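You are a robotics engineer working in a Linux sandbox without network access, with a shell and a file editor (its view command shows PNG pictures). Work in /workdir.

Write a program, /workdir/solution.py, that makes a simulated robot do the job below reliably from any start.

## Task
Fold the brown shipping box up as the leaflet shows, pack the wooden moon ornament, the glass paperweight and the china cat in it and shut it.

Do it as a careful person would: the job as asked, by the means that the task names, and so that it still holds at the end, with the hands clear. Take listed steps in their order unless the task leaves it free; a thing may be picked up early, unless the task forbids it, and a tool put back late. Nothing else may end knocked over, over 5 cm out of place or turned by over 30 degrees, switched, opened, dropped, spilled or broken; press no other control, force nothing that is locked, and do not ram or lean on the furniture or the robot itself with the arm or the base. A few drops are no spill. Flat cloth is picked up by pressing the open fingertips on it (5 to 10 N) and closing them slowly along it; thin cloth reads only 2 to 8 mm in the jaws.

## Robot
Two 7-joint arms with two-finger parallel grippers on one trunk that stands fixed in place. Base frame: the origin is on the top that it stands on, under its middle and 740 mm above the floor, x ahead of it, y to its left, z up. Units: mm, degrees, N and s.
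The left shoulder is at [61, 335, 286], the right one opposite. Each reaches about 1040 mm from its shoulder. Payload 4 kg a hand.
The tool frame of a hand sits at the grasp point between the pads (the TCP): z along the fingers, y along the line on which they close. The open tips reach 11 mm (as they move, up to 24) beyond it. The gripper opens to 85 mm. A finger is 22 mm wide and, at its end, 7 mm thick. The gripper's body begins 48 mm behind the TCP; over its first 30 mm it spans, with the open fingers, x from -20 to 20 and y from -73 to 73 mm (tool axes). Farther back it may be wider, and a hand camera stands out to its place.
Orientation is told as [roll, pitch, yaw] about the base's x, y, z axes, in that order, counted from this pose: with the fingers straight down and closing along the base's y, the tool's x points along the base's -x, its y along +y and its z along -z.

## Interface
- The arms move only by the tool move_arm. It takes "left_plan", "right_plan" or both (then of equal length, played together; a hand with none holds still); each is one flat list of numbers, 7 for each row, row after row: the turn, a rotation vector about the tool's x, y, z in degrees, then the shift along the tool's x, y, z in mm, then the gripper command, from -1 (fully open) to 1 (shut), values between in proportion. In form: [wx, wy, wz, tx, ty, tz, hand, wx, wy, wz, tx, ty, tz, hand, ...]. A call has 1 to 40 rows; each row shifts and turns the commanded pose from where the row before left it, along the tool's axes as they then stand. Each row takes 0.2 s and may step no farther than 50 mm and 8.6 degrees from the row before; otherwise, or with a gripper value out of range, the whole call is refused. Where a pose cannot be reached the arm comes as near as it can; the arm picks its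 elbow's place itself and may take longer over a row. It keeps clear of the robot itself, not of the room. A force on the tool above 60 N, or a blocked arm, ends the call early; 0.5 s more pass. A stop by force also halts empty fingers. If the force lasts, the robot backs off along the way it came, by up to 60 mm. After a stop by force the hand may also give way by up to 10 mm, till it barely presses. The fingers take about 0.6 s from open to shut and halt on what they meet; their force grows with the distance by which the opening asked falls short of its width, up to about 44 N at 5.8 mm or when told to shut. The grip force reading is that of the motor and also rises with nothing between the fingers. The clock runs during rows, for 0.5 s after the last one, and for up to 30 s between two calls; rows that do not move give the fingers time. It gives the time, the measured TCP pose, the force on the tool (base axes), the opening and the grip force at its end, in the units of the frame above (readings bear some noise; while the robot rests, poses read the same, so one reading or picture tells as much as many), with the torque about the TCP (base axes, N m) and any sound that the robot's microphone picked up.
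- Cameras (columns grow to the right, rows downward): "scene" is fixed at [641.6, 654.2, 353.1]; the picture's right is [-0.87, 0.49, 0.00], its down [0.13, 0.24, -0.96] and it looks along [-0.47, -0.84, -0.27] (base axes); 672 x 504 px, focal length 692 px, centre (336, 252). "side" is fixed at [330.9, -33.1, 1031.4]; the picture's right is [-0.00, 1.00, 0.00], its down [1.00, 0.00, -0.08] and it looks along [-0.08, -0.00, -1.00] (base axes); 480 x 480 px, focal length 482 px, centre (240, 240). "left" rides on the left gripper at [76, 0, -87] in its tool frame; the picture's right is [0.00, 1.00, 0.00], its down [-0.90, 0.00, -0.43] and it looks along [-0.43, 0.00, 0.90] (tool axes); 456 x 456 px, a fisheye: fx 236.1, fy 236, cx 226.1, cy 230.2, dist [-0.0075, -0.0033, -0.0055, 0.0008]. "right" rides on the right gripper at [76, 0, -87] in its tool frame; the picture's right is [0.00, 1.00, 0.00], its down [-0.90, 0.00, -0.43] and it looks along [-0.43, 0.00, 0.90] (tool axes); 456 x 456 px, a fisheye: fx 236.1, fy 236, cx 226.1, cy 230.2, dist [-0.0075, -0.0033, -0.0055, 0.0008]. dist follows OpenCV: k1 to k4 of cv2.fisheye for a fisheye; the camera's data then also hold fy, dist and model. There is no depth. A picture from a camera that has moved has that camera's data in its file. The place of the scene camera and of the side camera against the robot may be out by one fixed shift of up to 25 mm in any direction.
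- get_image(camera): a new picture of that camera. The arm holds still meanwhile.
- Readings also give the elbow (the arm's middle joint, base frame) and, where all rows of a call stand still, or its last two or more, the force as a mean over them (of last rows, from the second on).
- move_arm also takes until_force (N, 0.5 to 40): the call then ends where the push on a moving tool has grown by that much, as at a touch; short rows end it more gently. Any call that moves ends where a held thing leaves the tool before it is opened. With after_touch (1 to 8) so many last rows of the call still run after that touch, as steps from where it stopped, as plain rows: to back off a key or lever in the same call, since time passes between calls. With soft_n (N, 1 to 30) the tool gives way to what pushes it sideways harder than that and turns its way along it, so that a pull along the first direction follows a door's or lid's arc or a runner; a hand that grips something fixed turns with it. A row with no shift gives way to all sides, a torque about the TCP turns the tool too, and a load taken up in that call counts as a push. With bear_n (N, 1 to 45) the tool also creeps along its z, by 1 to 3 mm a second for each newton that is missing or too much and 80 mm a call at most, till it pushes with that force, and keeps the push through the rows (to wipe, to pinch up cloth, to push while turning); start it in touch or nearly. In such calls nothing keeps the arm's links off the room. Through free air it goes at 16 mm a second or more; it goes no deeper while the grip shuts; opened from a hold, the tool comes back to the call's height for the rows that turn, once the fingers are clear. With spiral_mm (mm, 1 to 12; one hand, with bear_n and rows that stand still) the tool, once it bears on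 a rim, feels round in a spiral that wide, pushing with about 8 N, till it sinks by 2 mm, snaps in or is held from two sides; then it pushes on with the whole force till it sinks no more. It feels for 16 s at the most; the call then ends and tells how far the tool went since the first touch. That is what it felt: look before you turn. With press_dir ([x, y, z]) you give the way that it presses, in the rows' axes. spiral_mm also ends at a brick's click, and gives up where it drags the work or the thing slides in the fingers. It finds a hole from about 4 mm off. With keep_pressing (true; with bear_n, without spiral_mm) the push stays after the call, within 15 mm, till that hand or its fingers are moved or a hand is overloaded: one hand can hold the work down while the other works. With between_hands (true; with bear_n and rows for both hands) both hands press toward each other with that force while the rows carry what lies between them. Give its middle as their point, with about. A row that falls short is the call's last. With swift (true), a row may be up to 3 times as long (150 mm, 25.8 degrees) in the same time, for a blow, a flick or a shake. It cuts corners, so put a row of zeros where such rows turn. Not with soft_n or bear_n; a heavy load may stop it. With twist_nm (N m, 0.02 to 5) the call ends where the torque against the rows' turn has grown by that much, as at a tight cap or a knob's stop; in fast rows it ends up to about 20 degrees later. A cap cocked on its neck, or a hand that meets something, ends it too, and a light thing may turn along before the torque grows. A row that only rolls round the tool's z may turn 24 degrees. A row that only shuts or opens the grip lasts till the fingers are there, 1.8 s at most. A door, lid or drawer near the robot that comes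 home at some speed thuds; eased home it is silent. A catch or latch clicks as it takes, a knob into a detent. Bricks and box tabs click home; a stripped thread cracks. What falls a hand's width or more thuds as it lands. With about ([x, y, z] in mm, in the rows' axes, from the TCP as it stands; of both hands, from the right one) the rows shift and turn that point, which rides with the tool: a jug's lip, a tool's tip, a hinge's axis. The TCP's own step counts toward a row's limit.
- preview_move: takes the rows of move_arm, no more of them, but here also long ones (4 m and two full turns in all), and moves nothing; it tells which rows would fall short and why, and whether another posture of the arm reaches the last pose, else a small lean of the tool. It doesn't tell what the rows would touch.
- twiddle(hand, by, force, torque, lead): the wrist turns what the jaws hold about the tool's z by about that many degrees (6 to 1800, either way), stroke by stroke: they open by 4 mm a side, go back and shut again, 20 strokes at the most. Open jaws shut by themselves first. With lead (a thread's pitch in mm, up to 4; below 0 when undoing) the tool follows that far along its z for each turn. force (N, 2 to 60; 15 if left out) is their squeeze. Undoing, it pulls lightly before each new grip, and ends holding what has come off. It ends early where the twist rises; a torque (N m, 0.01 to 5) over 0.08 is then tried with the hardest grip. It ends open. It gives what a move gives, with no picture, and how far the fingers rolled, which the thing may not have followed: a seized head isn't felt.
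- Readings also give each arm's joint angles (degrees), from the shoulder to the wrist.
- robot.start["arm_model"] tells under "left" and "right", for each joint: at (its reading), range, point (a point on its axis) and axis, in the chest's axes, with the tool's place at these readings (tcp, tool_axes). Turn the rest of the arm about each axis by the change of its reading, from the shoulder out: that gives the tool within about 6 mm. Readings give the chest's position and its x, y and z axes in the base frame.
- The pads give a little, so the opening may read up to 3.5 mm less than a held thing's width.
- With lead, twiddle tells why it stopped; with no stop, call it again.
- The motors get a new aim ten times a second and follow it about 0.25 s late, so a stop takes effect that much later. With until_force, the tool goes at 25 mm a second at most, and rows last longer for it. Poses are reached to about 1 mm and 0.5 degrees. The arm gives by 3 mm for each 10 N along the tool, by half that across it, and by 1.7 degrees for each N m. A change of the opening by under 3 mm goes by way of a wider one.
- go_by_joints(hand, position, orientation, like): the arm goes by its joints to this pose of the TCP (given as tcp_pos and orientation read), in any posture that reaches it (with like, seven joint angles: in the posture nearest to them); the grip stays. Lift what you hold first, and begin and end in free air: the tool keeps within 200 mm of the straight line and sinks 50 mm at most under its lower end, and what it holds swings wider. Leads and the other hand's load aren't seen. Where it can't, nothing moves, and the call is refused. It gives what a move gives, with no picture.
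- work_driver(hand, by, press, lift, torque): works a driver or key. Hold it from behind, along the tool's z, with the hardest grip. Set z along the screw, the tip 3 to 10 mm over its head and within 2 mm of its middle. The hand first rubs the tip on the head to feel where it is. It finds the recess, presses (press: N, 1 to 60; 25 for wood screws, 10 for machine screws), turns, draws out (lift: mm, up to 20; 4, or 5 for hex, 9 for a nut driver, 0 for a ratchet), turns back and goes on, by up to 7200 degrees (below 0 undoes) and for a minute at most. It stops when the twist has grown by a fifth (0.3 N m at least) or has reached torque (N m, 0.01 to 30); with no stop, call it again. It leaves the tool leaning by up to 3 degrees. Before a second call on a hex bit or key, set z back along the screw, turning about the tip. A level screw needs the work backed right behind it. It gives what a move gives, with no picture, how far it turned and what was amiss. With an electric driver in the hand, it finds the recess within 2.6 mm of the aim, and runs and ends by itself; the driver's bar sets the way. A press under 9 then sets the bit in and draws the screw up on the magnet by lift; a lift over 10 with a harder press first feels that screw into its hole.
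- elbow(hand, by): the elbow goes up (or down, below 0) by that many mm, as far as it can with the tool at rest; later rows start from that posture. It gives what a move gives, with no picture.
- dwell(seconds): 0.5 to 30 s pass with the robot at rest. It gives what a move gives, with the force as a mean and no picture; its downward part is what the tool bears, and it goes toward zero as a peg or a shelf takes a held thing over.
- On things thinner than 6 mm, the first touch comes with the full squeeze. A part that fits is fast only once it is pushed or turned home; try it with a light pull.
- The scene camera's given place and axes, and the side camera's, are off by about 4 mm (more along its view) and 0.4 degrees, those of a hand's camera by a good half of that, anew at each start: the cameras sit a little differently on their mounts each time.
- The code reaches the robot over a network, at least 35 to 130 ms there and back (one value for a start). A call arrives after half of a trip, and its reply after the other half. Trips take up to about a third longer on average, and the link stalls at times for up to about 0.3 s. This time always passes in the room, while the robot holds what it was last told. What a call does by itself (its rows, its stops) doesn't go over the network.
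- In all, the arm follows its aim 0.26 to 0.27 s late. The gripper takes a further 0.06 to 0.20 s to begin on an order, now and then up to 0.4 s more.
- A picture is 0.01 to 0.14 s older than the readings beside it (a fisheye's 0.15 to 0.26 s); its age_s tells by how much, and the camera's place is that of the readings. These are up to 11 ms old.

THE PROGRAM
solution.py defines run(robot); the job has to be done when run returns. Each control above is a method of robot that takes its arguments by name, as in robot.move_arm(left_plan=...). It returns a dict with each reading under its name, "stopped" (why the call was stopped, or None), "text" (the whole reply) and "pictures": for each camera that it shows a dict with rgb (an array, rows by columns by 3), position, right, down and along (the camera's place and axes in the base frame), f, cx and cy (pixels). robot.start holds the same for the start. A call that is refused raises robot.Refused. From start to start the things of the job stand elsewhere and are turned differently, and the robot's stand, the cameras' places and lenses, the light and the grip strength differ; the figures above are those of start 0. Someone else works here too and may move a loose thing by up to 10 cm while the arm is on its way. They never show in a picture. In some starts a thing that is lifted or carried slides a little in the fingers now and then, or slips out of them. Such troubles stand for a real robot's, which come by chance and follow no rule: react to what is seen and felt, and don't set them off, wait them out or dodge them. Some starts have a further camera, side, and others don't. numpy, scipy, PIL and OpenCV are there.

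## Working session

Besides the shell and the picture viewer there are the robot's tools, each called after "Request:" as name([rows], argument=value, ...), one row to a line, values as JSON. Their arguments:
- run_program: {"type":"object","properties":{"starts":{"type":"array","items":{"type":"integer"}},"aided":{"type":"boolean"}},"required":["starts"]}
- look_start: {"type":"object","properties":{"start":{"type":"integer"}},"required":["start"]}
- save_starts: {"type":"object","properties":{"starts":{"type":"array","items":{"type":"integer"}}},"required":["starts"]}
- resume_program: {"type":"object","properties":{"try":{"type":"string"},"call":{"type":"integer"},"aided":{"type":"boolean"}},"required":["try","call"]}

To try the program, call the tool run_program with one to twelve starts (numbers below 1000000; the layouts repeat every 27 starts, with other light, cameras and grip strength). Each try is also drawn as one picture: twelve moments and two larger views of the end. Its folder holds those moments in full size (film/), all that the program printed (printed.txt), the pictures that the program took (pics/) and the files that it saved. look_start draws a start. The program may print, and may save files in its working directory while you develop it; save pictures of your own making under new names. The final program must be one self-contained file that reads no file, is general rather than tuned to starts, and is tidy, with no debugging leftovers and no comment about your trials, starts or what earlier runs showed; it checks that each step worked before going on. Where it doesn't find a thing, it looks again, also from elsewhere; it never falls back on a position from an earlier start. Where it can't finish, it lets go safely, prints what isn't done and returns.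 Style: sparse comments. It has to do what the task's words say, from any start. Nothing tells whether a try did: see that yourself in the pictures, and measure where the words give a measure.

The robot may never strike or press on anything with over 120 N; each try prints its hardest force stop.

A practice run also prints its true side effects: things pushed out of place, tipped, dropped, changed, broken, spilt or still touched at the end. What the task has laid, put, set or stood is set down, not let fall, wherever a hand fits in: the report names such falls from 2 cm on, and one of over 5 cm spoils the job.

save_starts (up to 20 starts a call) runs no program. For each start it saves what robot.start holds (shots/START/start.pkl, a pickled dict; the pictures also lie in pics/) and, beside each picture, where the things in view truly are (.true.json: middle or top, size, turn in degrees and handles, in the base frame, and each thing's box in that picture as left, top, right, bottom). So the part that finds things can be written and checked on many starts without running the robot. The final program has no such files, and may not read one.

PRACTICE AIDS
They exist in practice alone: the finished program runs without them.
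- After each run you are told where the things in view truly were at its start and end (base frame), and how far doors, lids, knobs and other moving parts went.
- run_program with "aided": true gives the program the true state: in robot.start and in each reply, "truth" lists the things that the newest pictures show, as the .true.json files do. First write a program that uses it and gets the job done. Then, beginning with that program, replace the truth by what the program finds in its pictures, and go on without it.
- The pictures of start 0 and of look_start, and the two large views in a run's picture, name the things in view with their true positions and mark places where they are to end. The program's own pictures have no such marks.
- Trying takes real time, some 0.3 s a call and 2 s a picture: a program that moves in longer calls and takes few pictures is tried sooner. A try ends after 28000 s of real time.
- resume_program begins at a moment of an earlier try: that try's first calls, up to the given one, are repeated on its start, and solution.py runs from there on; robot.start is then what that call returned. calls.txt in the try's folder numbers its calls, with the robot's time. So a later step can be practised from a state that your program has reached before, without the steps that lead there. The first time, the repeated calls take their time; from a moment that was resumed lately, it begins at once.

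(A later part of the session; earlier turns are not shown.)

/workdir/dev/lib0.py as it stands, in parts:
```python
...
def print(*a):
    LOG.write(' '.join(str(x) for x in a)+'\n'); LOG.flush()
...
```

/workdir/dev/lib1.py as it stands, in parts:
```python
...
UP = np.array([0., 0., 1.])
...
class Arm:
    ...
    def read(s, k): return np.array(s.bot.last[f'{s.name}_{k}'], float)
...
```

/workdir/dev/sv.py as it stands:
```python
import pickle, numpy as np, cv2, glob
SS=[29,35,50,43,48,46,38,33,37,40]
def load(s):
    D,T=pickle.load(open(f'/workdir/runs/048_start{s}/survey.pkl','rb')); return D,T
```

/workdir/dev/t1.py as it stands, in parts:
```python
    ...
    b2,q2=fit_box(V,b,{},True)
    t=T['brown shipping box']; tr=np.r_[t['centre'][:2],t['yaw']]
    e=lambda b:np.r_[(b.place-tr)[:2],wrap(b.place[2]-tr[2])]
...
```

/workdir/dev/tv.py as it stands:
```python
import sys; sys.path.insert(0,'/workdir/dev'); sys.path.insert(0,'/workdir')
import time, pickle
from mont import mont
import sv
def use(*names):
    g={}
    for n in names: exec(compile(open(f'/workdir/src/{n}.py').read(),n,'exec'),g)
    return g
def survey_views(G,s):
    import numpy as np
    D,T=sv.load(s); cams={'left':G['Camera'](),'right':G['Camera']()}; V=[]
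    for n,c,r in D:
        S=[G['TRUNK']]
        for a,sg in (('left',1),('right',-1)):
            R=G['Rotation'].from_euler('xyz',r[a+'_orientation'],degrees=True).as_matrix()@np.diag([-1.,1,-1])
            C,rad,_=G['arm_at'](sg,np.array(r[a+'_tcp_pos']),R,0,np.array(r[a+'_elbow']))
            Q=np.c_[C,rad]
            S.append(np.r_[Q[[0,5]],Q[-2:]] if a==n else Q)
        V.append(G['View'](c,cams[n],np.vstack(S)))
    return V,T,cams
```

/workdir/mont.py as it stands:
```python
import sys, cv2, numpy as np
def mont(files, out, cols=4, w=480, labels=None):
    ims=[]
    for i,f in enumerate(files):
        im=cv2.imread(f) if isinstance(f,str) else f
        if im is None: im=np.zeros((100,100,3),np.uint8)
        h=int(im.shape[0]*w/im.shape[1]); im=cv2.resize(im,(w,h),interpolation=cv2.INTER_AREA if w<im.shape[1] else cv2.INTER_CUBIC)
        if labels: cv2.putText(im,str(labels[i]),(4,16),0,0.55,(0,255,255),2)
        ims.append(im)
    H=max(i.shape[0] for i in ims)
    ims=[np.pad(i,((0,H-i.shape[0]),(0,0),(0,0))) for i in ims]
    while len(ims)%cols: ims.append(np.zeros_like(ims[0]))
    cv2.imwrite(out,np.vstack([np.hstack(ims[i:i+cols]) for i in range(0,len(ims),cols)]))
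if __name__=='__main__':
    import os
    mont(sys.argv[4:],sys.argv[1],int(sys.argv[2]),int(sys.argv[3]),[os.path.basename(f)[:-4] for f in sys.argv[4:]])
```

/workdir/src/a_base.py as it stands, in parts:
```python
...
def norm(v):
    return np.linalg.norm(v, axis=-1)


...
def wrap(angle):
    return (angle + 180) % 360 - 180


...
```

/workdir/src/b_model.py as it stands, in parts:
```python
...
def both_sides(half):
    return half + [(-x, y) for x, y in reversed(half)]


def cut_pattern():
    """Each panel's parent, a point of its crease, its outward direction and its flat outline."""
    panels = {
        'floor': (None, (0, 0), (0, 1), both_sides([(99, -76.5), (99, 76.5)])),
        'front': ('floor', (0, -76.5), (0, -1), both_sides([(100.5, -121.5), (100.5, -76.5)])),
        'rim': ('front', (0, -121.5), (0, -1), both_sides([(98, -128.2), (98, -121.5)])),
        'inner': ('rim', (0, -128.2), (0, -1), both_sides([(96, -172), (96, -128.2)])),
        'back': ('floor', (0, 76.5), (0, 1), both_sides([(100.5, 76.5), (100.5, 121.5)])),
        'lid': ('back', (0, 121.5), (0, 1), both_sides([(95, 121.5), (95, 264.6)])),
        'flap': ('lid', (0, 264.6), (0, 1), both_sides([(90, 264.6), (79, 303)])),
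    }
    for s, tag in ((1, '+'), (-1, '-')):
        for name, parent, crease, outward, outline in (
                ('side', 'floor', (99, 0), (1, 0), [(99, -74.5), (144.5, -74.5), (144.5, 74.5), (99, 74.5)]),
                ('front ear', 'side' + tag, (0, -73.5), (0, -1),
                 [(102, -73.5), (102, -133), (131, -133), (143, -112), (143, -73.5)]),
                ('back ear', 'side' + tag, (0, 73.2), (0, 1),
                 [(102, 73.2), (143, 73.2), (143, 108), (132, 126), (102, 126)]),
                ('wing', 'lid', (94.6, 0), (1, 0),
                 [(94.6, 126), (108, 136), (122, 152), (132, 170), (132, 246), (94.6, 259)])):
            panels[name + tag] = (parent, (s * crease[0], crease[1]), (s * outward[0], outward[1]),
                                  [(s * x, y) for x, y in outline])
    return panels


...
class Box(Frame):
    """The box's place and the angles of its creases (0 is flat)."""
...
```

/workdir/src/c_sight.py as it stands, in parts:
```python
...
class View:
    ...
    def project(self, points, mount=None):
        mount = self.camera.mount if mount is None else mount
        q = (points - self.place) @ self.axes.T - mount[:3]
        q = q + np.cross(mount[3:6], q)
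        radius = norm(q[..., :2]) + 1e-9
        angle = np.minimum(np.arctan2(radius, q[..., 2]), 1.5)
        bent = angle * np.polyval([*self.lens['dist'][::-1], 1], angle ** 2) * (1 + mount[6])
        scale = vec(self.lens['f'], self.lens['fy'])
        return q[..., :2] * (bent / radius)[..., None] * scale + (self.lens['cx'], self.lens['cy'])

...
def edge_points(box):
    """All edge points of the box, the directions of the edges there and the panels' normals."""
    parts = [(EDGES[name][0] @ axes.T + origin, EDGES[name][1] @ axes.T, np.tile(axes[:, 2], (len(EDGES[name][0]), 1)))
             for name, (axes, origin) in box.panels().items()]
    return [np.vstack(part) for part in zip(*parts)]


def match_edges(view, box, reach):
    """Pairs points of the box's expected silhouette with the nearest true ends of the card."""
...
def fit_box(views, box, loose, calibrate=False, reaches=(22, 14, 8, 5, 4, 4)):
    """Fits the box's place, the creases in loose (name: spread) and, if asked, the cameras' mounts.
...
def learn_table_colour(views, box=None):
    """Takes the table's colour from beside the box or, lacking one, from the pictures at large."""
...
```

View /workdir/m1.png

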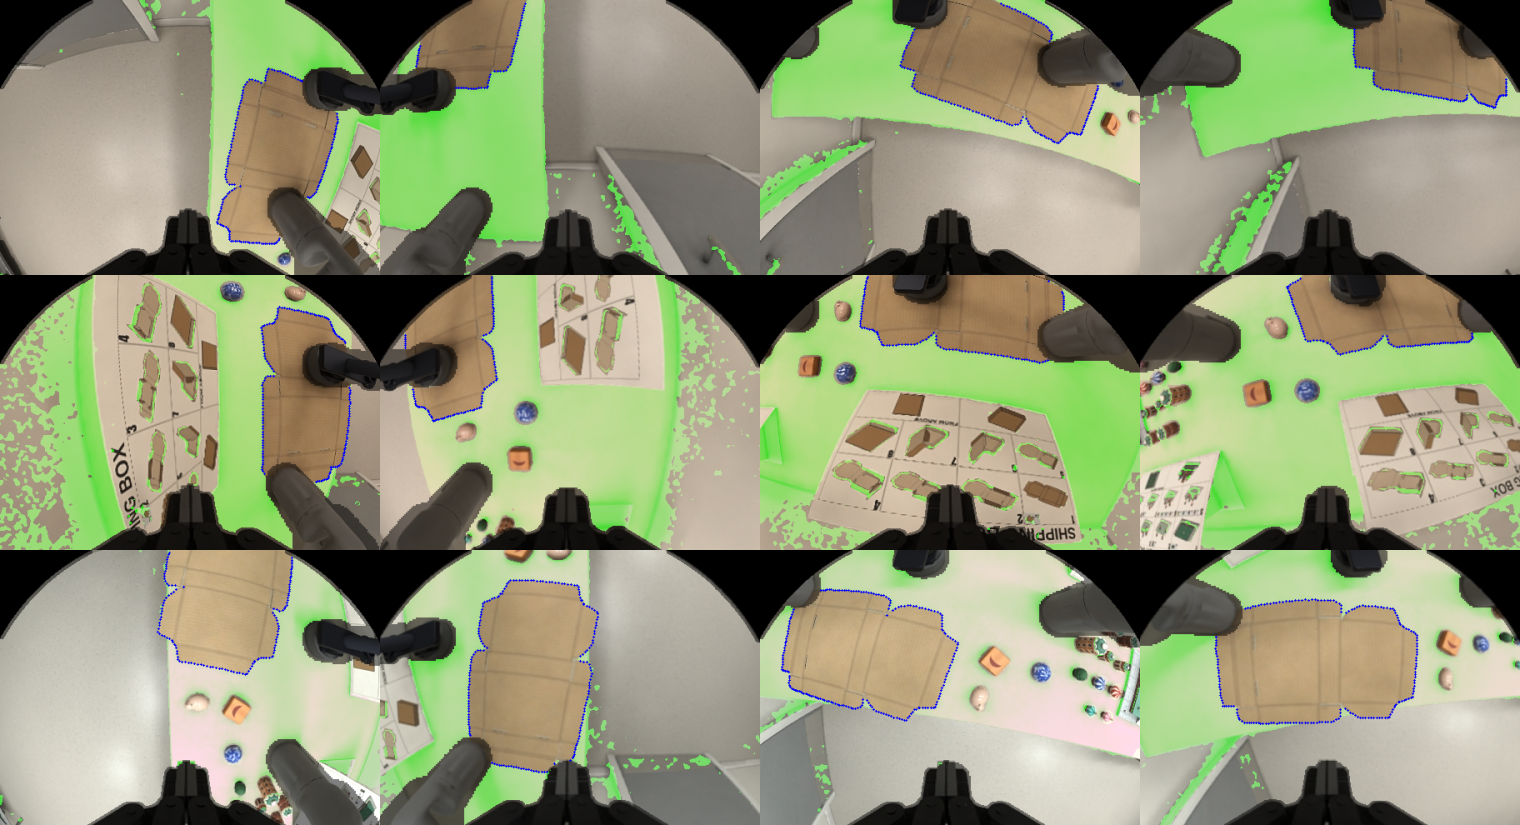

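```bash
cd /workdir/dev; cat > t2.py <<'EOF'
from tv import *
G=use('a_base','b_model','c_sight'); globals().update(G)
np.set_printoptions(precision=1,suppress=True,linewidth=200)
R={}
for s in sv.SS:
    V,T,cams=survey_views(G,s)
    t=T['brown shipping box']; tr=np.r_[t['centre'][:2],t['yaw']]; b=Box(*tr); learn_table_colour(V,b)
    e=lambda b:np.r_[(b.place-tr)[:2],wrap(b.place[2]-tr[2])]
    for v in V: v.lens['cx']-=.5; v.lens['cy']-=.5
    out=[]
    for sub in (V[2:],V):
        for c in cams.values(): c.mount=np.zeros(7)
        b2,q2=fit_box(sub,b,{},True,(8,5,4,4)); out.append(e(b2))
    print(s,*out,*[c.mount*[1,1,1,57.3,57.3,57.3,100] for c in cams.values()])
    P,Tn,F=edge_points(b2); rms=[]
    for v in V:
        m=match_edges(v,b2,4); p=P[m.use]+m.face*F[m.use]; r=dot(m.targets-v.project(p),m.normals)
        n=np.cross(Tn[m.use],UP); sc=dot(v.project(p+n)-v.project(p),m.normals)
        rms.append(np.sqrt(np.mean(r**2)) if len(r) else 0)
        for i,ri,si in zip(m.use,r,sc):
            if abs(si)>.35: R.setdefault(i,[]).append(ri/abs(si))
    print('   rms',np.array(rms)*10)
P,Tn,F=edge_points(Box(0,0,0)); names=sum([[n]*len(EDGES[n][0]) for n in PANELS],[])
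last=None
for i in sorted(R):
    if len(R[i])>4 and P[i,0]>=0:
        if names[i]!=last: print('\n'+names[i],end=': '); last=names[i]
        j=np.argmin(norm(P-P[i]*[-1,1,1])); 
        print(f'({P[i,0]:.0f},{P[i,1]:.0f}){np.median(R[i]+R.get(j,[])):+.1f}',end=' ')
EOF
python3 t2.py
```

```text
29 [-0.  -0.2 -0.1] [-0.3  0.1 -0.1] [-0.3  0.3 -1.6  0.1  0.1 -0.1 -0.5] [ 0.3  0.1  1.5  0.  -0.1 -0.  -0. ]
   rms [3.6 4.5 3.3 5.4 3.4 4.2 2.8 3.6]
35 [-0.9  1.8 -0.1] [-1.1  1.8 -0.1] [-0.4  0.7 -1.1  0.1  0.1 -0.1 -0.6] [-0.   2.1 -0.8  0.1 -0.   0.2 -0.5]
   rms [2.6 4.2 2.7 3.1 3.  3.3 4.3 4.4]
50 [-1.3  0.7 -0. ] [-1.5  0.5 -0. ] [-0.6  0.8  1.7  0.  -0.  -0.1  0.3] [ 0.8 -1.3 -1.7 -0.3 -0.3  0.1 -0.5]
   rms [3.5 3.6 4.4 3.1 3.8 4.3 4.1 4.7]
43 [-0.5  0.4  0.4] [-1.   0.3  0.4] [ 0.4 -0.1 -1.3 -0.  -0.   0.  -0.4] [ 0.4  0.7 -0.6 -0.   0.1  0.1 -0.4]
   rms [4.3 4.2 4.8 4.1 4.  4.4 2.2 4.5]
48 [-0.7  0.1  0.3] [-1.1  0.4  0.4] [ 0.9  1.8 -1.6  0.2 -0.  -0.  -0.2] [-0.1  1.1  1.4  0.1  0.2  0.2  0. ]
   rms [3.7 4.1 3.6 5.3 3.2 4.  3.6 6.1]
46 [0.4 0.5 0.5] [0.2 0.2 0.5] [ 0.5  0.5  0.4  0.   0.   0.1 -0.2] [ 0.  -1.4 -0.3 -0.3  0.   0.1 -0.5]
   rms [3.9 4.3 5.1 3.7 4.7 4.7 3.  3.7]
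38 [-0.3 -1.  -0.2] [-0.6 -0.7 -0.2] [-0.6 -1.1 -0.2 -0.2  0.1  0.1 -0.2] [ 0.3  0.4  1.4  0.   0.  -0.1  0.1]
   rms [4.2 6.1 4.1 5.9 4.6 5.8 3.9 6.1]
33 [0.2 0.7 0.3] [-0.1  0.5  0.3] [-0.3 -0.4  1.8  0.   0.1  0.   0.8] [-1.2 -0.4 -1.1 -0.1  0.   0.1 -0.6]
   rms [4.4 4.1 3.6 3.7 3.8 4.2 1.7 4.8]
37 [-1.4  2.2 -0.3] [-1.8  2.1 -0.3] [ 1.  -0.8 -0.2 -0.1 -0.  -0.1 -0.4] [ 3.2 -0.8  0.3 -0.2 -0.3  0.2 -0.3]
   rms [3.3 3.7 4.9 3.7 4.  4.1 2.7 3.7]
40 [ 1.  -3.5  0.4] [ 0.8 -3.2  0.4] [ 2.   0.2 -0.8  0.1  0.  -0.1 -0.1] [ 0.5  0.6 -1.   0.1 -0.1  0.2 -0.6]
   rms [3.7 4.4 3.3 3.2 4.3 3.6 3.4 5. ]

inner: (96,-168)-2.1 (96,-161)-1.8 (96,-154)-1.2 (96,-146)-0.6 (96,-139)-0.3 (0,-172)-1.1 (7,-172)-0.9 (14,-172)-0.9 (21,-172)-0.9 (28,-172)-0.9 (36,-172)-0.4 (43,-172)+1.5 (50,-172)+1.8 (57,-172)+1.7 (64,-172)+1.7 (71,-172)+0.4 (78,-172)-0.9 (85,-172)-0.9 (92,-172)-1.4 
lid: (95,261)+0.9 (91,265)+1.8 
flap: (89,268)+1.1 (87,274)+0.2 (85,281)-0.2 (84,287)-0.5 (82,293)-0.6 (80,300)-0.9 (76,303)-0.6 (69,303)-0.4 (62,303)-0.5 (55,303)-0.5 (48,303)-0.4 (41,303)-0.3 (34,303)-0.4 (27,303)-0.4 (21,303)-0.5 (14,303)-0.3 (7,303)-0.3 (0,303)-0.2 
side+: (144,-71)-0.7 (144,-64)-0.1 (144,-57)+0.0 (144,-50)-0.1 (144,-43)-0.1 (144,-35)-0.2 (144,-28)-0.2 (144,-21)-0.0 (144,-14)-0.1 (144,-7)-0.1 (144,0)-0.1 (144,7)+0.1 (144,14)-0.1 (144,21)-0.0 (144,28)+0.0 (144,35)-0.1 (144,43)-0.1 (144,50)-0.1 (144,57)-0.3 (144,64)-0.1 (144,71)-0.3 
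front ear+: (106,-133)-1.7 (113,-133)-1.7 (120,-133)-1.7 (127,-133)-1.9 (133,-130)-0.1 (137,-122)-0.0 (141,-116)-0.6 (143,-109)-0.5 (143,-102)-0.3 (143,-96)-0.3 (143,-90)-0.3 (143,-83)-0.3 (143,-77)-0.3 
back ear+: (143,77)-0.0 (143,84)-0.5 (143,91)-0.5 (143,98)-0.5 (143,105)-0.6 (141,111)-0.7 (138,117)-0.0 (134,123)+0.3 (128,126)+0.5 (121,126)+0.7 (113,126)+0.4 
wing+: (105,134)-0.7 (110,139)+0.9 (115,144)+1.0 (120,149)+0.5 (124,155)+0.2 (127,161)+0.0 (130,167)-0.3 (132,173)-0.4 (132,180)-0.2 (132,187)-0.3 (132,194)-0.4 (132,201)-0.4 (132,208)-0.3 (132,215)-0.4 (132,222)-0.4 (132,229)-0.4 (132,236)-0.3 (132,243)-0.6 (129,247)-0.8 (123,249)-0.5 (116,251)-0.3 (110,254)-0.1 (104,256)+0.1 (98,258)+0.7 (95,130)+1.8 
```

```bash
cd /workdir/src; python3 - <<'EOF'
import re
s=open('b_model.py').read()
s=s.replace("both_sides([(96, -172), (96, -128.2)])","both_sides([(38, -171), (40, -174), (68, -174), (71, -171), (94, -171), (96, -128.2)])")
s=s.replace("both_sides([(90, 264.6), (79, 303)])","both_sides([(91, 264.6), (78.2, 302.7)])")
s=s.replace("both_sides([(95, 121.5), (95, 264.6)])","both_sides([(95.5, 121.5), (95.5, 264.6)])")
s=s.replace("[(102, -73.5), (102, -133), (131, -133), (143, -112), (143, -73.5)]","[(102, -73.5), (102, -131.3), (132, -131.3), (142.7, -112), (142.7, -73.5)]")
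s=s.replace("[(102, 73.2), (143, 73.2), (143, 108), (132, 126), (102, 126)]","[(102, 73.2), (142.6, 73.2), (142.6, 108), (132, 126.5), (102, 126.5)]")
s=s.replace("[(94.6, 126), (108, 136), (122, 152), (132, 170), (132, 246), (94.6, 259)]","[(94.6, 127), (108.5, 136), (122.5, 151.5), (131.7, 170), (131.7, 245.3), (94.6, 259.5)]")
open('b_model.py','w').write(s)
s=open('c_sight.py').read()
s=s.replace("* scale + (self.lens['cx'], self.lens['cy'])","* scale + (self.lens['cx'] - .5, self.lens['cy'] - .5)")
open('c_sight.py','w').write(s)
EOF
cd ../dev; cat > t3.py <<'EOF'
from tv import *
from scipy.optimize import least_squares
G=use('a_base','b_model','c_sight'); globals().update(G)
np.set_printoptions(precision=1,suppress=True,linewidth=200)
for s in sv.SS:
    V,T,cams=survey_views(G,s); C=list(cams.values())
    t=T['brown shipping box']; tr=np.r_[t['centre'][:2],t['yaw']]; b=Box(*tr); learn_table_colour(V,b)
    b2,q2=fit_box(V,b,{},True,(8,5,4,4)); M=[match_edges(v,b2,4) for v in V]
    P,Tn,F=edge_points(b2)
    # per-view residual pose after calibration
    out=[]
    for v,m in zip(V,M):
        p=P[m.use]+m.face*F[m.use]
        if len(p)<40: continue
        r=least_squares(lambda d: dot(v.project(p+np.r_[d,0])-m.targets,m.normals),[0,0],loss='soft_l1'); out.append(('L' if v.camera is C[0] else 'R')+str(r.x))
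    print(s,(b2.place-tr)[:2],*out, sv.load(s)[0][0][2]['chest position'])
EOF
python3 t3.py
```

```text
29 [-0.1  0. ] L[-0.2  0.1] R[-0.3  1.2] L[ 0.2 -0.3] R[0.2 0.3] L[0.2 0. ] R[-0.2  0.3] L[-0.2 -0.2] L[ 0.1 -0.5] [0.0, 0.0, 285.8]
35 [-0.7  1.9] L[-0.1  0.1] R[-0.   0.4] L[-0.  -0.3] R[0.1 0.3] L[0.  0.1] R[-0.2 -0.3] R[ 0.9 -0.2] [-0.0, -0.1, 285.7]
50 [-1.4  0.2] L[-0.7 -0.5] R[0.2 0.8] L[-0.  -0.2] R[0.  0.4] L[-0.2 -0.2] R[ 0.5 -0.1] R[0.2 0. ] [-0.1, -0.0, 285.8]
43 [-0.7  0.3] L[-0.4 -0.1] R[0.4 0.8] L[-0.1 -0.5] R[0.2 0.4] L[ 0.  -0.1] R[0.2 0.2] R[-0.1 -0.3] R[-0.3  1. ] [-0.0, -0.0, 285.7]
48 [-1.1  0.3] L[-0.2  0.3] R[0.  0.5] L[ 0.  -0.2] R[0.1 0.1] L[ 0. -0.] R[-0.   0.3] L[ 0.1 -0.2] L[ 0.3 -1.2] [0.0, 0.3, 285.7]
46 [0.4 0.3] L[-0.3 -0.4] R[-0.1 -0.5] L[ 0.1 -0.2] R[-0.1 -0.1] L[-0.2 -0.2] R[0.2 0.1] R[0.2 0.5] R[0.1 0.8] [-0.1, 0.0, 285.6]
38 [-0.5 -0.9] L[-0.1 -0.2] R[-0.5  1.1] L[0.3 0. ] R[-0.3  0.5] L[ 0.2 -0.1] R[-0.1  0.8] L[ 0.  -0.6] L[ 0.  -1.5] [0.0, -0.1, 285.7]
33 [0.  0.4] L[-0.2 -0.6] R[-0.3  0.8] L[ 0.1 -0.3] R[0.2 0.3] L[-0.  -0.3] R[0.2 0.4] [-0.2, -0.1, 285.9]
37 [-1.6  2.1] L[-0.2 -0.2] R[-0.3 -0.3] L[ 0.2 -0.1] R[-0.1 -0.1] L[ 0.  -0.2] R[ 0.1 -0. ] R[-0.  0.] R[0.4 0.6] [-0.0, -0.0, 285.8]
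40 [ 0.9 -3.1] L[-0.3 -0.2] R[-0.2  0.7] L[-0.2 -0.4] R[0.1 0.4] L[ 0.2 -0.7] R[0.1 0.4] L[ 0.5 -2.1] [-0.1, -0.1, 285.7]
```

```bash
cd /workdir; ls; ls src dev; wc -l src/* dev/*.py; nproc; free -g
```

```text
dev
last.sh
m1.png
m2.png
mont.py
pics
runs
shots
solution.py
src
start0
dev:
cam.py
e1.py
e10.py
e11.py
e12.py
e13.py
e14.py
e15.py
e16.py
e17.py
e2.py
e3.py
e4.py
e5.py
e6.py
e7.py
e8.py
e9.py
layouts.py
lib0.py
lib1.py
ops.py
ops2.py
sv.py
t1.py
t2.py
t3.py
tv.py

src:
a_base.py
b_model.py
c_sight.py
  124 src/a_base.py
  154 src/b_model.py
  198 src/c_sight.py
   16 dev/cam.py
   16 dev/e1.py
   30 dev/e10.py
   12 dev/e11.py
    7 dev/e12.py
   15 dev/e13.py
    4 dev/e14.py
   12 dev/e15.py
   39 dev/e16.py
   17 dev/e17.py
   21 dev/e2.py
   38 dev/e3.py
   43 dev/e4.py
   24 dev/e5.py
   41 dev/e6.py
   30 dev/e7.py
   18 dev/e8.py
    7 dev/e9.py
   34 dev/layouts.py
   91 dev/lib0.py
  151 dev/lib1.py
  150 dev/ops.py
   86 dev/ops2.py
    4 dev/sv.py
   21 dev/t1.py
   29 dev/t2.py
   16 dev/t3.py
   20 dev/tv.py
 1468 total
2
               total        used        free      shared  buff/cache   available
Mem:               3           0           3           0           0           3
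Swap:              0           0           0
```

```bash
cd /workdir; cat src/a_base.py src/b_model.py
```

```text
"""Folds a mailer box up from its flat blank, packs three ornaments in it and shuts it.

Units: mm, degrees, N, s. A pose is (TCP position, tool axes). The box's own frame has its
origin under the middle of its floor, with the lid toward +y.
"""
from itertools import product
from types import SimpleNamespace

import cv2
import numpy as np
from scipy import ndimage
from scipy.spatial.transform import Rotation

X, Y, UP = np.eye(3)
TIP = 23.8 * UP
OPEN_TIP = 10.5 * UP
WIDE = 85


class Trouble(Exception):
    """A step can't go on."""


# Geometry

def vec(*values):
    return np.array(values, float)


def norm(v):
    return np.linalg.norm(v, axis=-1)


def unit(v):
    return v / np.maximum(norm(v), 1e-9)[..., None]


def dot(a, b):
    return (a * b).sum(-1)


def sind(angle):
    return np.sin(np.radians(angle))


def cosd(angle):
    return np.cos(np.radians(angle))


def wrap(angle):
    return (angle + 180) % 360 - 180


def bearing(v):
    return np.degrees(np.arctan2(v[..., 1], v[..., 0]))


def turn(axis, angle):
    return Rotation.from_rotvec(np.multiply.outer(np.radians(angle), axis)).as_matrix()


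def down(yaw, lean=(0, 0)):
    """Tool axes with the fingers down, the camera toward yaw and the wrist leaning toward lean."""
    upright = turn(UP, yaw) @ np.diag([1., -1., -1.])
    return Rotation.from_rotvec([-lean[1], lean[0], 0], degrees=True).as_matrix() @ upright


def yaw_and_lean(axes):
    back = -axes[:, 2]
    lean = unit(back[:2]) * np.degrees(np.arctan2(norm(back[:2]), back[2]))
    return bearing(Rotation.from_rotvec([lean[1], -lean[0], 0], degrees=True).apply(axes[:, 0])), lean


def reach_to(point, yaw, lean=(0, 0), edge=(0, 0), end=TIP):
    """The pose that puts the fingers' end, or the spot `edge` beside its middle, at a point."""
    axes = down(yaw, lean)
    return vec(*point) - axes @ (end + down(yaw).T @ vec(*edge, 0)), axes


def tip_of(pose):
    return pose[0] + pose[1] @ TIP


def shifted(pose, by):
    return pose[0] + by, pose[1]


def stacked(poses):
    return np.array([p for p, _ in poses]), np.array([axes for _, axes in poses])


def between(start, poses, step=45, spin=8):
    """Poses at short steps along straight lines of the fingertips."""
    path = []
    for pose in poses:
        a, b = tip_of(start), tip_of(pose)
        twist = Rotation.from_matrix(start[1].T @ pose[1]).as_rotvec()
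        count = int(max(norm(b - a) / step, np.degrees(norm(twist)) / spin) + .999) or 1
        for k in np.arange(1, count + 1) / count:
            axes = start[1] @ Rotation.from_rotvec(twist * k).as_matrix()
            path.append((a + (b - a) * k - axes @ TIP, axes))
        start = pose
    return path


class Frame:
    """An upright frame on the table."""

    def __init__(self, x, y, yaw):
        self.origin, self.yaw, self.axes = vec(x, y, 0), yaw, turn(UP, yaw)

    def point(self, p):
        return self.origin + np.asarray(p, float) @ self.axes.T

    def local(self, p):
        return (p - self.origin) @ self.axes

    def pose(self, pose):
        return self.point(pose[0]), self.axes @ pose[1]

    def inner(self, x, y, yaw):
        return Frame(*self.point([x, y, 0])[:2], self.yaw + yaw)


# The box

def both_sides(half):
    return half + [(-x, y) for x, y in reversed(half)]


def cut_pattern():
    """Each panel's parent, a point of its crease, its outward direction and its flat outline."""
    panels = {
        'floor': (None, (0, 0), (0, 1), both_sides([(99, -76.5), (99, 76.5)])),
        'front': ('floor', (0, -76.5), (0, -1), both_sides([(100.5, -121.5), (100.5, -76.5)])),
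        'rim': ('front', (0, -121.5), (0, -1), both_sides([(98, -128.2), (98, -121.5)])),
        'inner': ('rim', (0, -128.2), (0, -1), both_sides([(38, -171), (40, -174), (68, -174), (71, -171), (94, -171), (96, -128.2)])),
        'back': ('floor', (0, 76.5), (0, 1), both_sides([(100.5, 76.5), (100.5, 121.5)])),
        'lid': ('back', (0, 121.5), (0, 1), both_sides([(95.5, 121.5), (95.5, 264.6)])),
        'flap': ('lid', (0, 264.6), (0, 1), both_sides([(91, 264.6), (78.2, 302.7)])),
    }
    for s, tag in ((1, '+'), (-1, '-')):
        for name, parent, crease, outward, outline in (
                ('side', 'floor', (99, 0), (1, 0), [(99, -74.5), (144.5, -74.5), (144.5, 74.5), (99, 74.5)]),
                ('front ear', 'side' + tag, (0, -73.5), (0, -1),
                 [(102, -73.5), (102, -131.3), (132, -131.3), (142.7, -112), (142.7, -73.5)]),
                ('back ear', 'side' + tag, (0, 73.2), (0, 1),
                 [(102, 73.2), (142.6, 73.2), (142.6, 108), (132, 126.5), (102, 126.5)]),
                ('wing', 'lid', (94.6, 0), (1, 0),
                 [(94.6, 127), (108.5, 136), (122.5, 151.5), (131.7, 170), (131.7, 245.3), (94.6, 259.5)])):
            panels[name + tag] = (parent, (s * crease[0], crease[1]), (s * outward[0], outward[1]),
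                                  [(s * x, y) for x, y in outline])
    return panels


def along_outline(outline, spacing):
    """Evenly spread points of an outline at half the card's thickness, and the directions there."""
    points, tangents = [], []
    corners = [vec(x, y, 1.5) for x, y in outline]
    for a, b in zip(corners, corners[1:] + corners[:1]):
        count = max(1, round(norm(b - a) / spacing))
        points += [a + (b - a) * (k + .5) / count for k in range(count)]
        tangents += [unit(b - a)] * count
    return np.array(points), np.array(tangents)


def closed_outline(outline, spacing):
    corners = [vec(x, y, 1.5) for x, y in outline]
    return np.vstack([np.linspace(a, b, int(norm(b - a) / spacing) + 1, endpoint=False)
                      for a, b in zip(corners, corners[1:] + corners[:1])])


PANELS = cut_pattern()
EDGES = {name: along_outline(panel[3], 7) for name, panel in PANELS.items()}
OUTLINES = {name: closed_outline(panel[3], 16) for name, panel in PANELS.items()}


class Box(Frame):
    """The box's place and the angles of its creases (0 is flat)."""

    def __init__(self, x, y, yaw, angles=None):
        super().__init__(x, y, yaw)
        self.angles = dict.fromkeys(PANELS, 0.) | (angles or {})
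        self.place = vec(x, y, yaw)

    def folded(self, angles):
        return Box(*self.place, self.angles | angles)

    def moved(self, place):
        return Box(*place, self.angles)

    def panels(self):
        """For each panel, the turn and shift that take it from the flat blank to where it is."""
        placed = {None: (self.axes, self.origin)}
        for name, (parent, crease, outward, _) in PANELS.items():
            axes, origin = placed[parent]
            fold, pivot = turn(np.cross(vec(*outward, 0), UP), self.angles[name]), vec(*crease, 1.5)
            placed[name] = axes @ fold, origin + axes @ (pivot - fold @ pivot)
        del placed[None]
        return placed

    def outlines(self):
        return {name: OUTLINES[name] @ axes.T + origin for name, (axes, origin) in self.panels().items()}

    def cloud(self):
        """Points on the edges and faces of all panels."""
        points = []
        for outline in self.outlines().values():
            middle = outline.mean(0)
            points += [outline, (2 * outline[::2] + middle) / 3, (outline[::4] + 2 * middle) / 3]
        return np.vstack(points)

    def raised(self):
        points = self.cloud()
        return points[points[:, 2] > 8]


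# The robot, as spheres

UPPER_ARM, FOREARM, WRIST = 420.8, 314.4, 309.5
SHOULDERS = {1: vec(60, 330, 286), -1: vec(60, -330, 286)}
ARM_RADII = vec(48, 48, 50, 54, 52, 52)


def hand_spheres(gap):
    """Rows of x, y, z and radius in the tool frame, up to the wrist."""
    k = gap / WIDE
    finger = [(0, gap / 2 + 3 * k, 14 - 13 * k, 11), (0, 3 + 47 * k, -4 - 14 * k, 13),
              (0, 14 + 36 * k, -30 - 10 * k, 21), (0, 36 + 14 * k, -63, 23), (55, 25, -160, 26)]
    middle = [(0, 0, -74, 30), (0, 0, -110, 43), (0, 0, -150, 46), (80, 0, -90, 26),
              (0, 0, -200, 48), (0, 0, -255, 50), (0, 0, -WRIST, 54)]
    return np.array(finger + [(x, -y, z, r) for x, y, z, r in finger] + middle)


def hand_at(p, axes, gap):
    spheres = hand_spheres(gap)
    return p[..., None, :] + spheres[:, :3] @ np.swapaxes(axes, -1, -2), spheres[:, 3]


def arm_at(side, p, axes, gap, elbow=None):
    """An arm's sphere centres and radii, and how far it is from its joints' ends, in about mm."""
    shoulder, along = SHOULDERS[side], axes[..., 2]
    wrist = p - WRIST * along
    span, out = norm(wrist - shoulder), unit(wrist - shoulder)
    across = unit(np.cross(UP, out))
    if elbow is None:
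        c = np.clip((UPPER_ARM ** 2 + span ** 2 - FOREARM ** 2) / (2 * UPPER_ARM * span), -1, 1)[..., None]
        elbow = shoulder + UPPER_ARM * (c * out + np.sqrt(1 - c * c) * np.cross(out, across))
    forearm = unit(wrist - elbow)
    bend_axis = np.cross(forearm, along)
    bend_axis = unit(bend_axis * np.sign(dot(bend_axis, across) + 1e-9)[..., None])
    roll = np.degrees(np.arccos(np.clip(-dot(bend_axis, axes[..., 1]), -1, 1)))
    bend = np.degrees(np.arccos(np.clip(dot(forearm, along), -1, 1)))
    slack = np.min([span - 244, 715 - span, 158 - roll, 2 * (115 - bend), 8 + bend * .7], axis=0)
    links = [wrist + (elbow - wrist) * k for k in (.25, .5, .75, 1)]
    links += [elbow + (shoulder - elbow) * k for k in (.22, .45)]
    centres, radii = hand_at(p, axes, gap)
    return np.concatenate([centres, np.stack(links, -2)], -2), np.r_[radii, ARM_RADII], slack


def trunk_spheres():
    spheres = [(0, 0, z, 47) for z in (0, 25, 55)] + [(x, 0, 106, 28) for x in range(-90, 51, 20)]
    spheres += [(-.12 * (z - 100), 0, z, 30) for z in range(130, 720, 30)]
    for x, y, _ in SHOULDERS.values():
        spheres += [(x, y, z, 49 if z < 220 else 66) for z in range(0, 301, 25)]
    return np.array(spheres, float)


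TRUNK = trunk_spheres()


def apart(a, a_radii, b, b_radii=0):
    """The least gap between two sets of spheres."""
    squares = dot(a, a)[..., :, None] + dot(b, b)[..., None, :] - 2 * a @ np.swapaxes(b, -1, -2)
    gaps = np.sqrt(np.maximum(squares, 0)) - a_radii[:, None] - b_radii
    return gaps.min((-1, -2), initial=999)
```

```bash
cd /workdir; cat src/c_sight.py
```

```text
# Seeing

MOUNT_SPREAD = vec(2.5, 2.5, 3, .005, .005, .005, .01)


class Camera:
    """What is learnt about a hand camera: its true mount and lens scale, and the table's colour in it."""

    def __init__(self):
        self.mount = np.zeros(7)
        self.table = np.zeros(2)


class View:
    """A hand camera's picture as log colour ratios, with a mask of what isn't the robot itself."""

    def __init__(self, picture, camera, spheres):
        self.camera, self.lens, self.place = camera, picture, np.array(picture['position'], float)
        self.axes = np.array([picture[key] for key in ('right', 'down', 'along')], float)
        self.rgb = cv2.GaussianBlur(picture['rgb'].astype(np.float32), (0, 0), .8)
        logs = np.log(self.rgb + 4)
        self.colour = logs[..., :2] - logs[..., 1:]
        self.clear = self.without_robot(spheres)

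    def without_robot(self, spheres):
        height, width = self.rgb.shape[:2]
        u, v = np.meshgrid(np.arange(0, width, 2) - self.lens['cx'], np.arange(0, height, 2) - self.lens['cy'])
        angle, around = np.hypot(u, v) / self.lens['f'], np.arctan2(v, u)
        rays = np.dstack([np.sin(angle) * np.cos(around), np.sin(angle) * np.sin(around), np.cos(angle)]) @ self.axes
        offsets = spheres[:, :3] - self.place
        cones = np.sqrt(np.maximum(1 - (spheres[:, 3] / norm(offsets)) ** 2, 0))
        hidden = cv2.resize((rays @ unit(offsets).T > cones).any(2).astype(np.uint8), (width, height))
        light = self.rgb.max(2)
        patches = ndimage.label(light < min(62, .42 * np.percentile(light, 80)))[0]
        rim = np.unique(np.r_[patches[0], patches[-1], patches[:, 0], patches[:, -1]])
        hidden |= ndimage.binary_fill_holes(np.isin(patches, rim[rim > 0]) & (np.arange(height) > height / 2)[:, None])
        hidden |= np.isin(patches, rim[rim > 0])
        return cv2.dilate(hidden, np.ones((7, 7), np.uint8)) == 0

    def project(self, points, mount=None):
        mount = self.camera.mount if mount is None else mount
        q = (points - self.place) @ self.axes.T - mount[:3]
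        q = q + np.cross(mount[3:6], q)
        radius = norm(q[..., :2]) + 1e-9
        angle = np.minimum(np.arctan2(radius, q[..., 2]), 1.5)
        bent = angle * np.polyval([*self.lens['dist'][::-1], 1], angle ** 2) * (1 + mount[6])
        scale = vec(self.lens['f'], self.lens['fy'])
        return q[..., :2] * (bent / radius)[..., None] * scale + (self.lens['cx'] - .5, self.lens['cy'] - .5)

    @staticmethod
    def sample(image, pixels, order=0):
        return ndimage.map_coordinates(image.astype(np.float32), [pixels[..., 1], pixels[..., 0]], order=order)

    def fill(self, shapes):
        mask = np.zeros(self.clear.shape, np.uint8)
        for pixels in shapes:
            cv2.fillPoly(mask, [np.round(pixels * 16).astype(np.int32)], 1, shift=4)
        return mask

    def silhouette(self, box):
        return self.fill(self.project(outline) for outline in box.outlines().values())

    def tints(self, blur=0):
        """How much redder and how much yellower than the table each pixel is."""
        colour = cv2.GaussianBlur(self.colour, (0, 0), blur) if blur else self.colour
        return np.moveaxis(colour - self.camera.table, 2, 0)

    def card(self):
        red, yellow = self.tints()
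        return (red > .055) & (red < .26) & (yellow > .045)

    def bare_table(self):
        red, yellow = self.tints(1.5)
        return (np.abs(red) < .045) & (yellow - 1.2 * red > -.034) & (yellow < .13)


def plan_view(views, masks, points):
    """For each point, the number of views that show it in their mask and the number that show it at all."""
    hits, seen = np.zeros((2, *points.shape[:-1]))
    for view, mask in zip(views, masks):
        found = view.sample(view.clear * (1 + mask), view.project(points))
        hits += found == 2
        seen += found > 0
    return hits, seen


def table_grid(cell, z):
    xs, ys = np.arange(-250, 700, cell), np.arange(-1000, 1001, cell)
    return np.stack(np.broadcast_arrays(xs[:, None], ys[None, :], float(z)), -1)


def find_box(views, shape, yaws=range(0, 360, 3)):
    """Where the box's plan matches the card-coloured part of the table best, and how well."""
    cell, half = 5, 70
    grid = table_grid(cell, 3)
    hits, seen = plan_view(views, [view.card() for view in views], grid)
    card = np.pad((2 * hits - seen) / np.maximum(seen, 1), half).astype(np.float32)
    best = (-1, None)
    for yaw in yaws:
        plan = np.zeros((2 * half + 1,) * 2, np.uint8)
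        for outline in shape.moved((0, 0, yaw)).outlines().values():
            cv2.fillPoly(plan, [np.round(outline[:, 1::-1] / cell + half).astype(np.int32)], 1)
        pattern = 2. * plan - cv2.dilate(plan, np.ones((9, 9), np.uint8))
        match = cv2.matchTemplate(card, pattern.astype(np.float32), cv2.TM_CCORR) / np.abs(pattern).sum()
        i, j = np.unravel_index(match.argmax(), match.shape)
        if match[i, j] > best[0]:
            best = (match[i, j], shape.moved((*grid[i, j, :2], yaw)))
    return best


def edge_points(box):
    """All edge points of the box, the directions of the edges there and the panels' normals."""
    parts = [(EDGES[name][0] @ axes.T + origin, EDGES[name][1] @ axes.T, np.tile(axes[:, 2], (len(EDGES[name][0]), 1)))
             for name, (axes, origin) in box.panels().items()]
    return [np.vstack(part) for part in zip(*parts)]


def match_edges(view, box, reach):
    """Pairs points of the box's expected silhouette with the nearest true ends of the card."""
    points, tangents, faces = edge_points(box)
    pixels, shape = view.project(points), view.silhouette(box)
    normals = unit(view.project(points + tangents) - pixels)[:, ::-1] * (1, -1)
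    ahead, behind = (sum(view.sample(shape, pixels + s * k * normals) for k in (2.5, 4.5)) for s in (1, -1))
    normals *= np.where(ahead > behind, -1, 1)[:, None]
    face = np.sign(dot(view.project(points + faces) - pixels, normals)) * 1.5
    pixels = view.project(points + face[:, None] * faces)
    offsets = np.arange(-reach - 3, reach + 3.1, .5)
    line = pixels[:, None] + offsets[:, None] * normals[:, None]
    red, clear = view.sample(view.tints()[0], line, 1), view.sample(view.clear, line)
    inside, outside = red[:, :-12], red[:, 12:]
    valid = (clear[:, :-12] * clear[:, 12:] > 0) & (inside > .055) & (inside < .26) & (outside < .055)
    drop = ndimage.uniform_filter1d(red[:, 3:-9] - red[:, 9:-3], 3, axis=1)
    best = (valid * drop * (1 - .4 * np.abs(offsets[6:-6]) / reach)).argmax(1)
    rows = np.arange(len(best))
    near = np.clip(best[:, None] + np.arange(-4, 5), 0, drop.shape[1] - 1)
    weights = np.maximum(drop[rows[:, None], near] - .4 * drop[rows, best, None], 1e-9)
    found = dot(weights, offsets[6:-6][near]) / weights.sum(1)
    expected = (np.abs(ahead - behind) == 2) & (clear[:, len(offsets) // 2 - 6::12][:, :2].min(1) > 0)
    use = np.flatnonzero(expected & valid[rows, best] & (drop[rows, best] > .03))
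    return SimpleNamespace(use=use, face=face[use, None], normals=normals[use], expected=expected.sum(),
                           targets=(pixels + found[:, None] * normals)[use])


def fit_box(views, box, loose, calibrate=False, reaches=(22, 14, 8, 5, 4, 4)):
    """Fits the box's place, the creases in loose (name: spread) and, if asked, the cameras' mounts.

    Returns the box and the share of its expected silhouette that was found where the fit puts it.
    """
    cameras = list({id(view.camera): view.camera for view in views}.values()) if calibrate else []
    split = 3 + len(loose)
    prior = np.r_[box.place, [box.angles[name] for name in loose], np.zeros(7 * len(cameras))]
    spread = np.r_[30, 30, 10, list(loose.values()), np.tile(MOUNT_SPREAD, len(cameras))]
    state = np.concatenate([prior[:split]] + [camera.mount for camera in cameras])

    def box_of(values):
        return Box(*values[:3], box.angles | dict(zip(loose, values[3:split])))

    def misses(values):
        points, _, faces = edge_points(box_of(values))
        mounts = {id(camera): values[split + 7 * k:][:7] for k, camera in enumerate(cameras)}
        return np.concatenate([
            dot(view.project(points[m.use] + m.face * faces[m.use], mounts.get(id(view.camera))) - m.targets, m.normals)
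            for view, m in zip(views, matches)])

    for reach in reaches:
        matches = [match_edges(view, box_of(state), reach) for view in views]
        miss = misses(state)
        slopes = np.stack([(misses(state + step) - miss) * 100 for step in np.diag(spread) / 100], 1)
        change = np.zeros(len(state))
        for _ in range(4):
            weighted = slopes.T * (.1 / (1 + ((miss + slopes @ change) / (reach / 4)) ** 2))
            change = -np.linalg.solve(weighted @ slopes + np.eye(len(state)), weighted @ miss + (state - prior) / spread)
        state = state + change * spread
        for k, camera in enumerate(cameras):
            camera.mount = state[split + 7 * k:][:7]
    found = (np.abs(misses(state)) < 2).sum()
    return box_of(state), found / max(60, sum(m.expected for m in matches))


def learn_table_colour(views, box=None):
    """Takes the table's colour from beside the box or, lacking one, from the pictures at large."""
    for camera in {view.camera for view in views}:
        samples = []
        for view in (view for view in views if view.camera is camera):
            region = view.clear
            if box:
                shape = view.silhouette(box)
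                near, far = (cv2.dilate(shape, np.ones((size, size), np.uint8)) for size in (9, 41))
                region = region & (far > near)
            samples.append(cv2.GaussianBlur(view.colour, (0, 0), 1.5)[region])
        samples = np.vstack(samples)
        if box:
            beige = samples[:, 1] - 1.2 * samples[:, 0]
            samples = samples[beige > np.percentile(beige, 80) - .025]
        if len(samples) > 200:
            camera.table = np.median(samples, 0)
```

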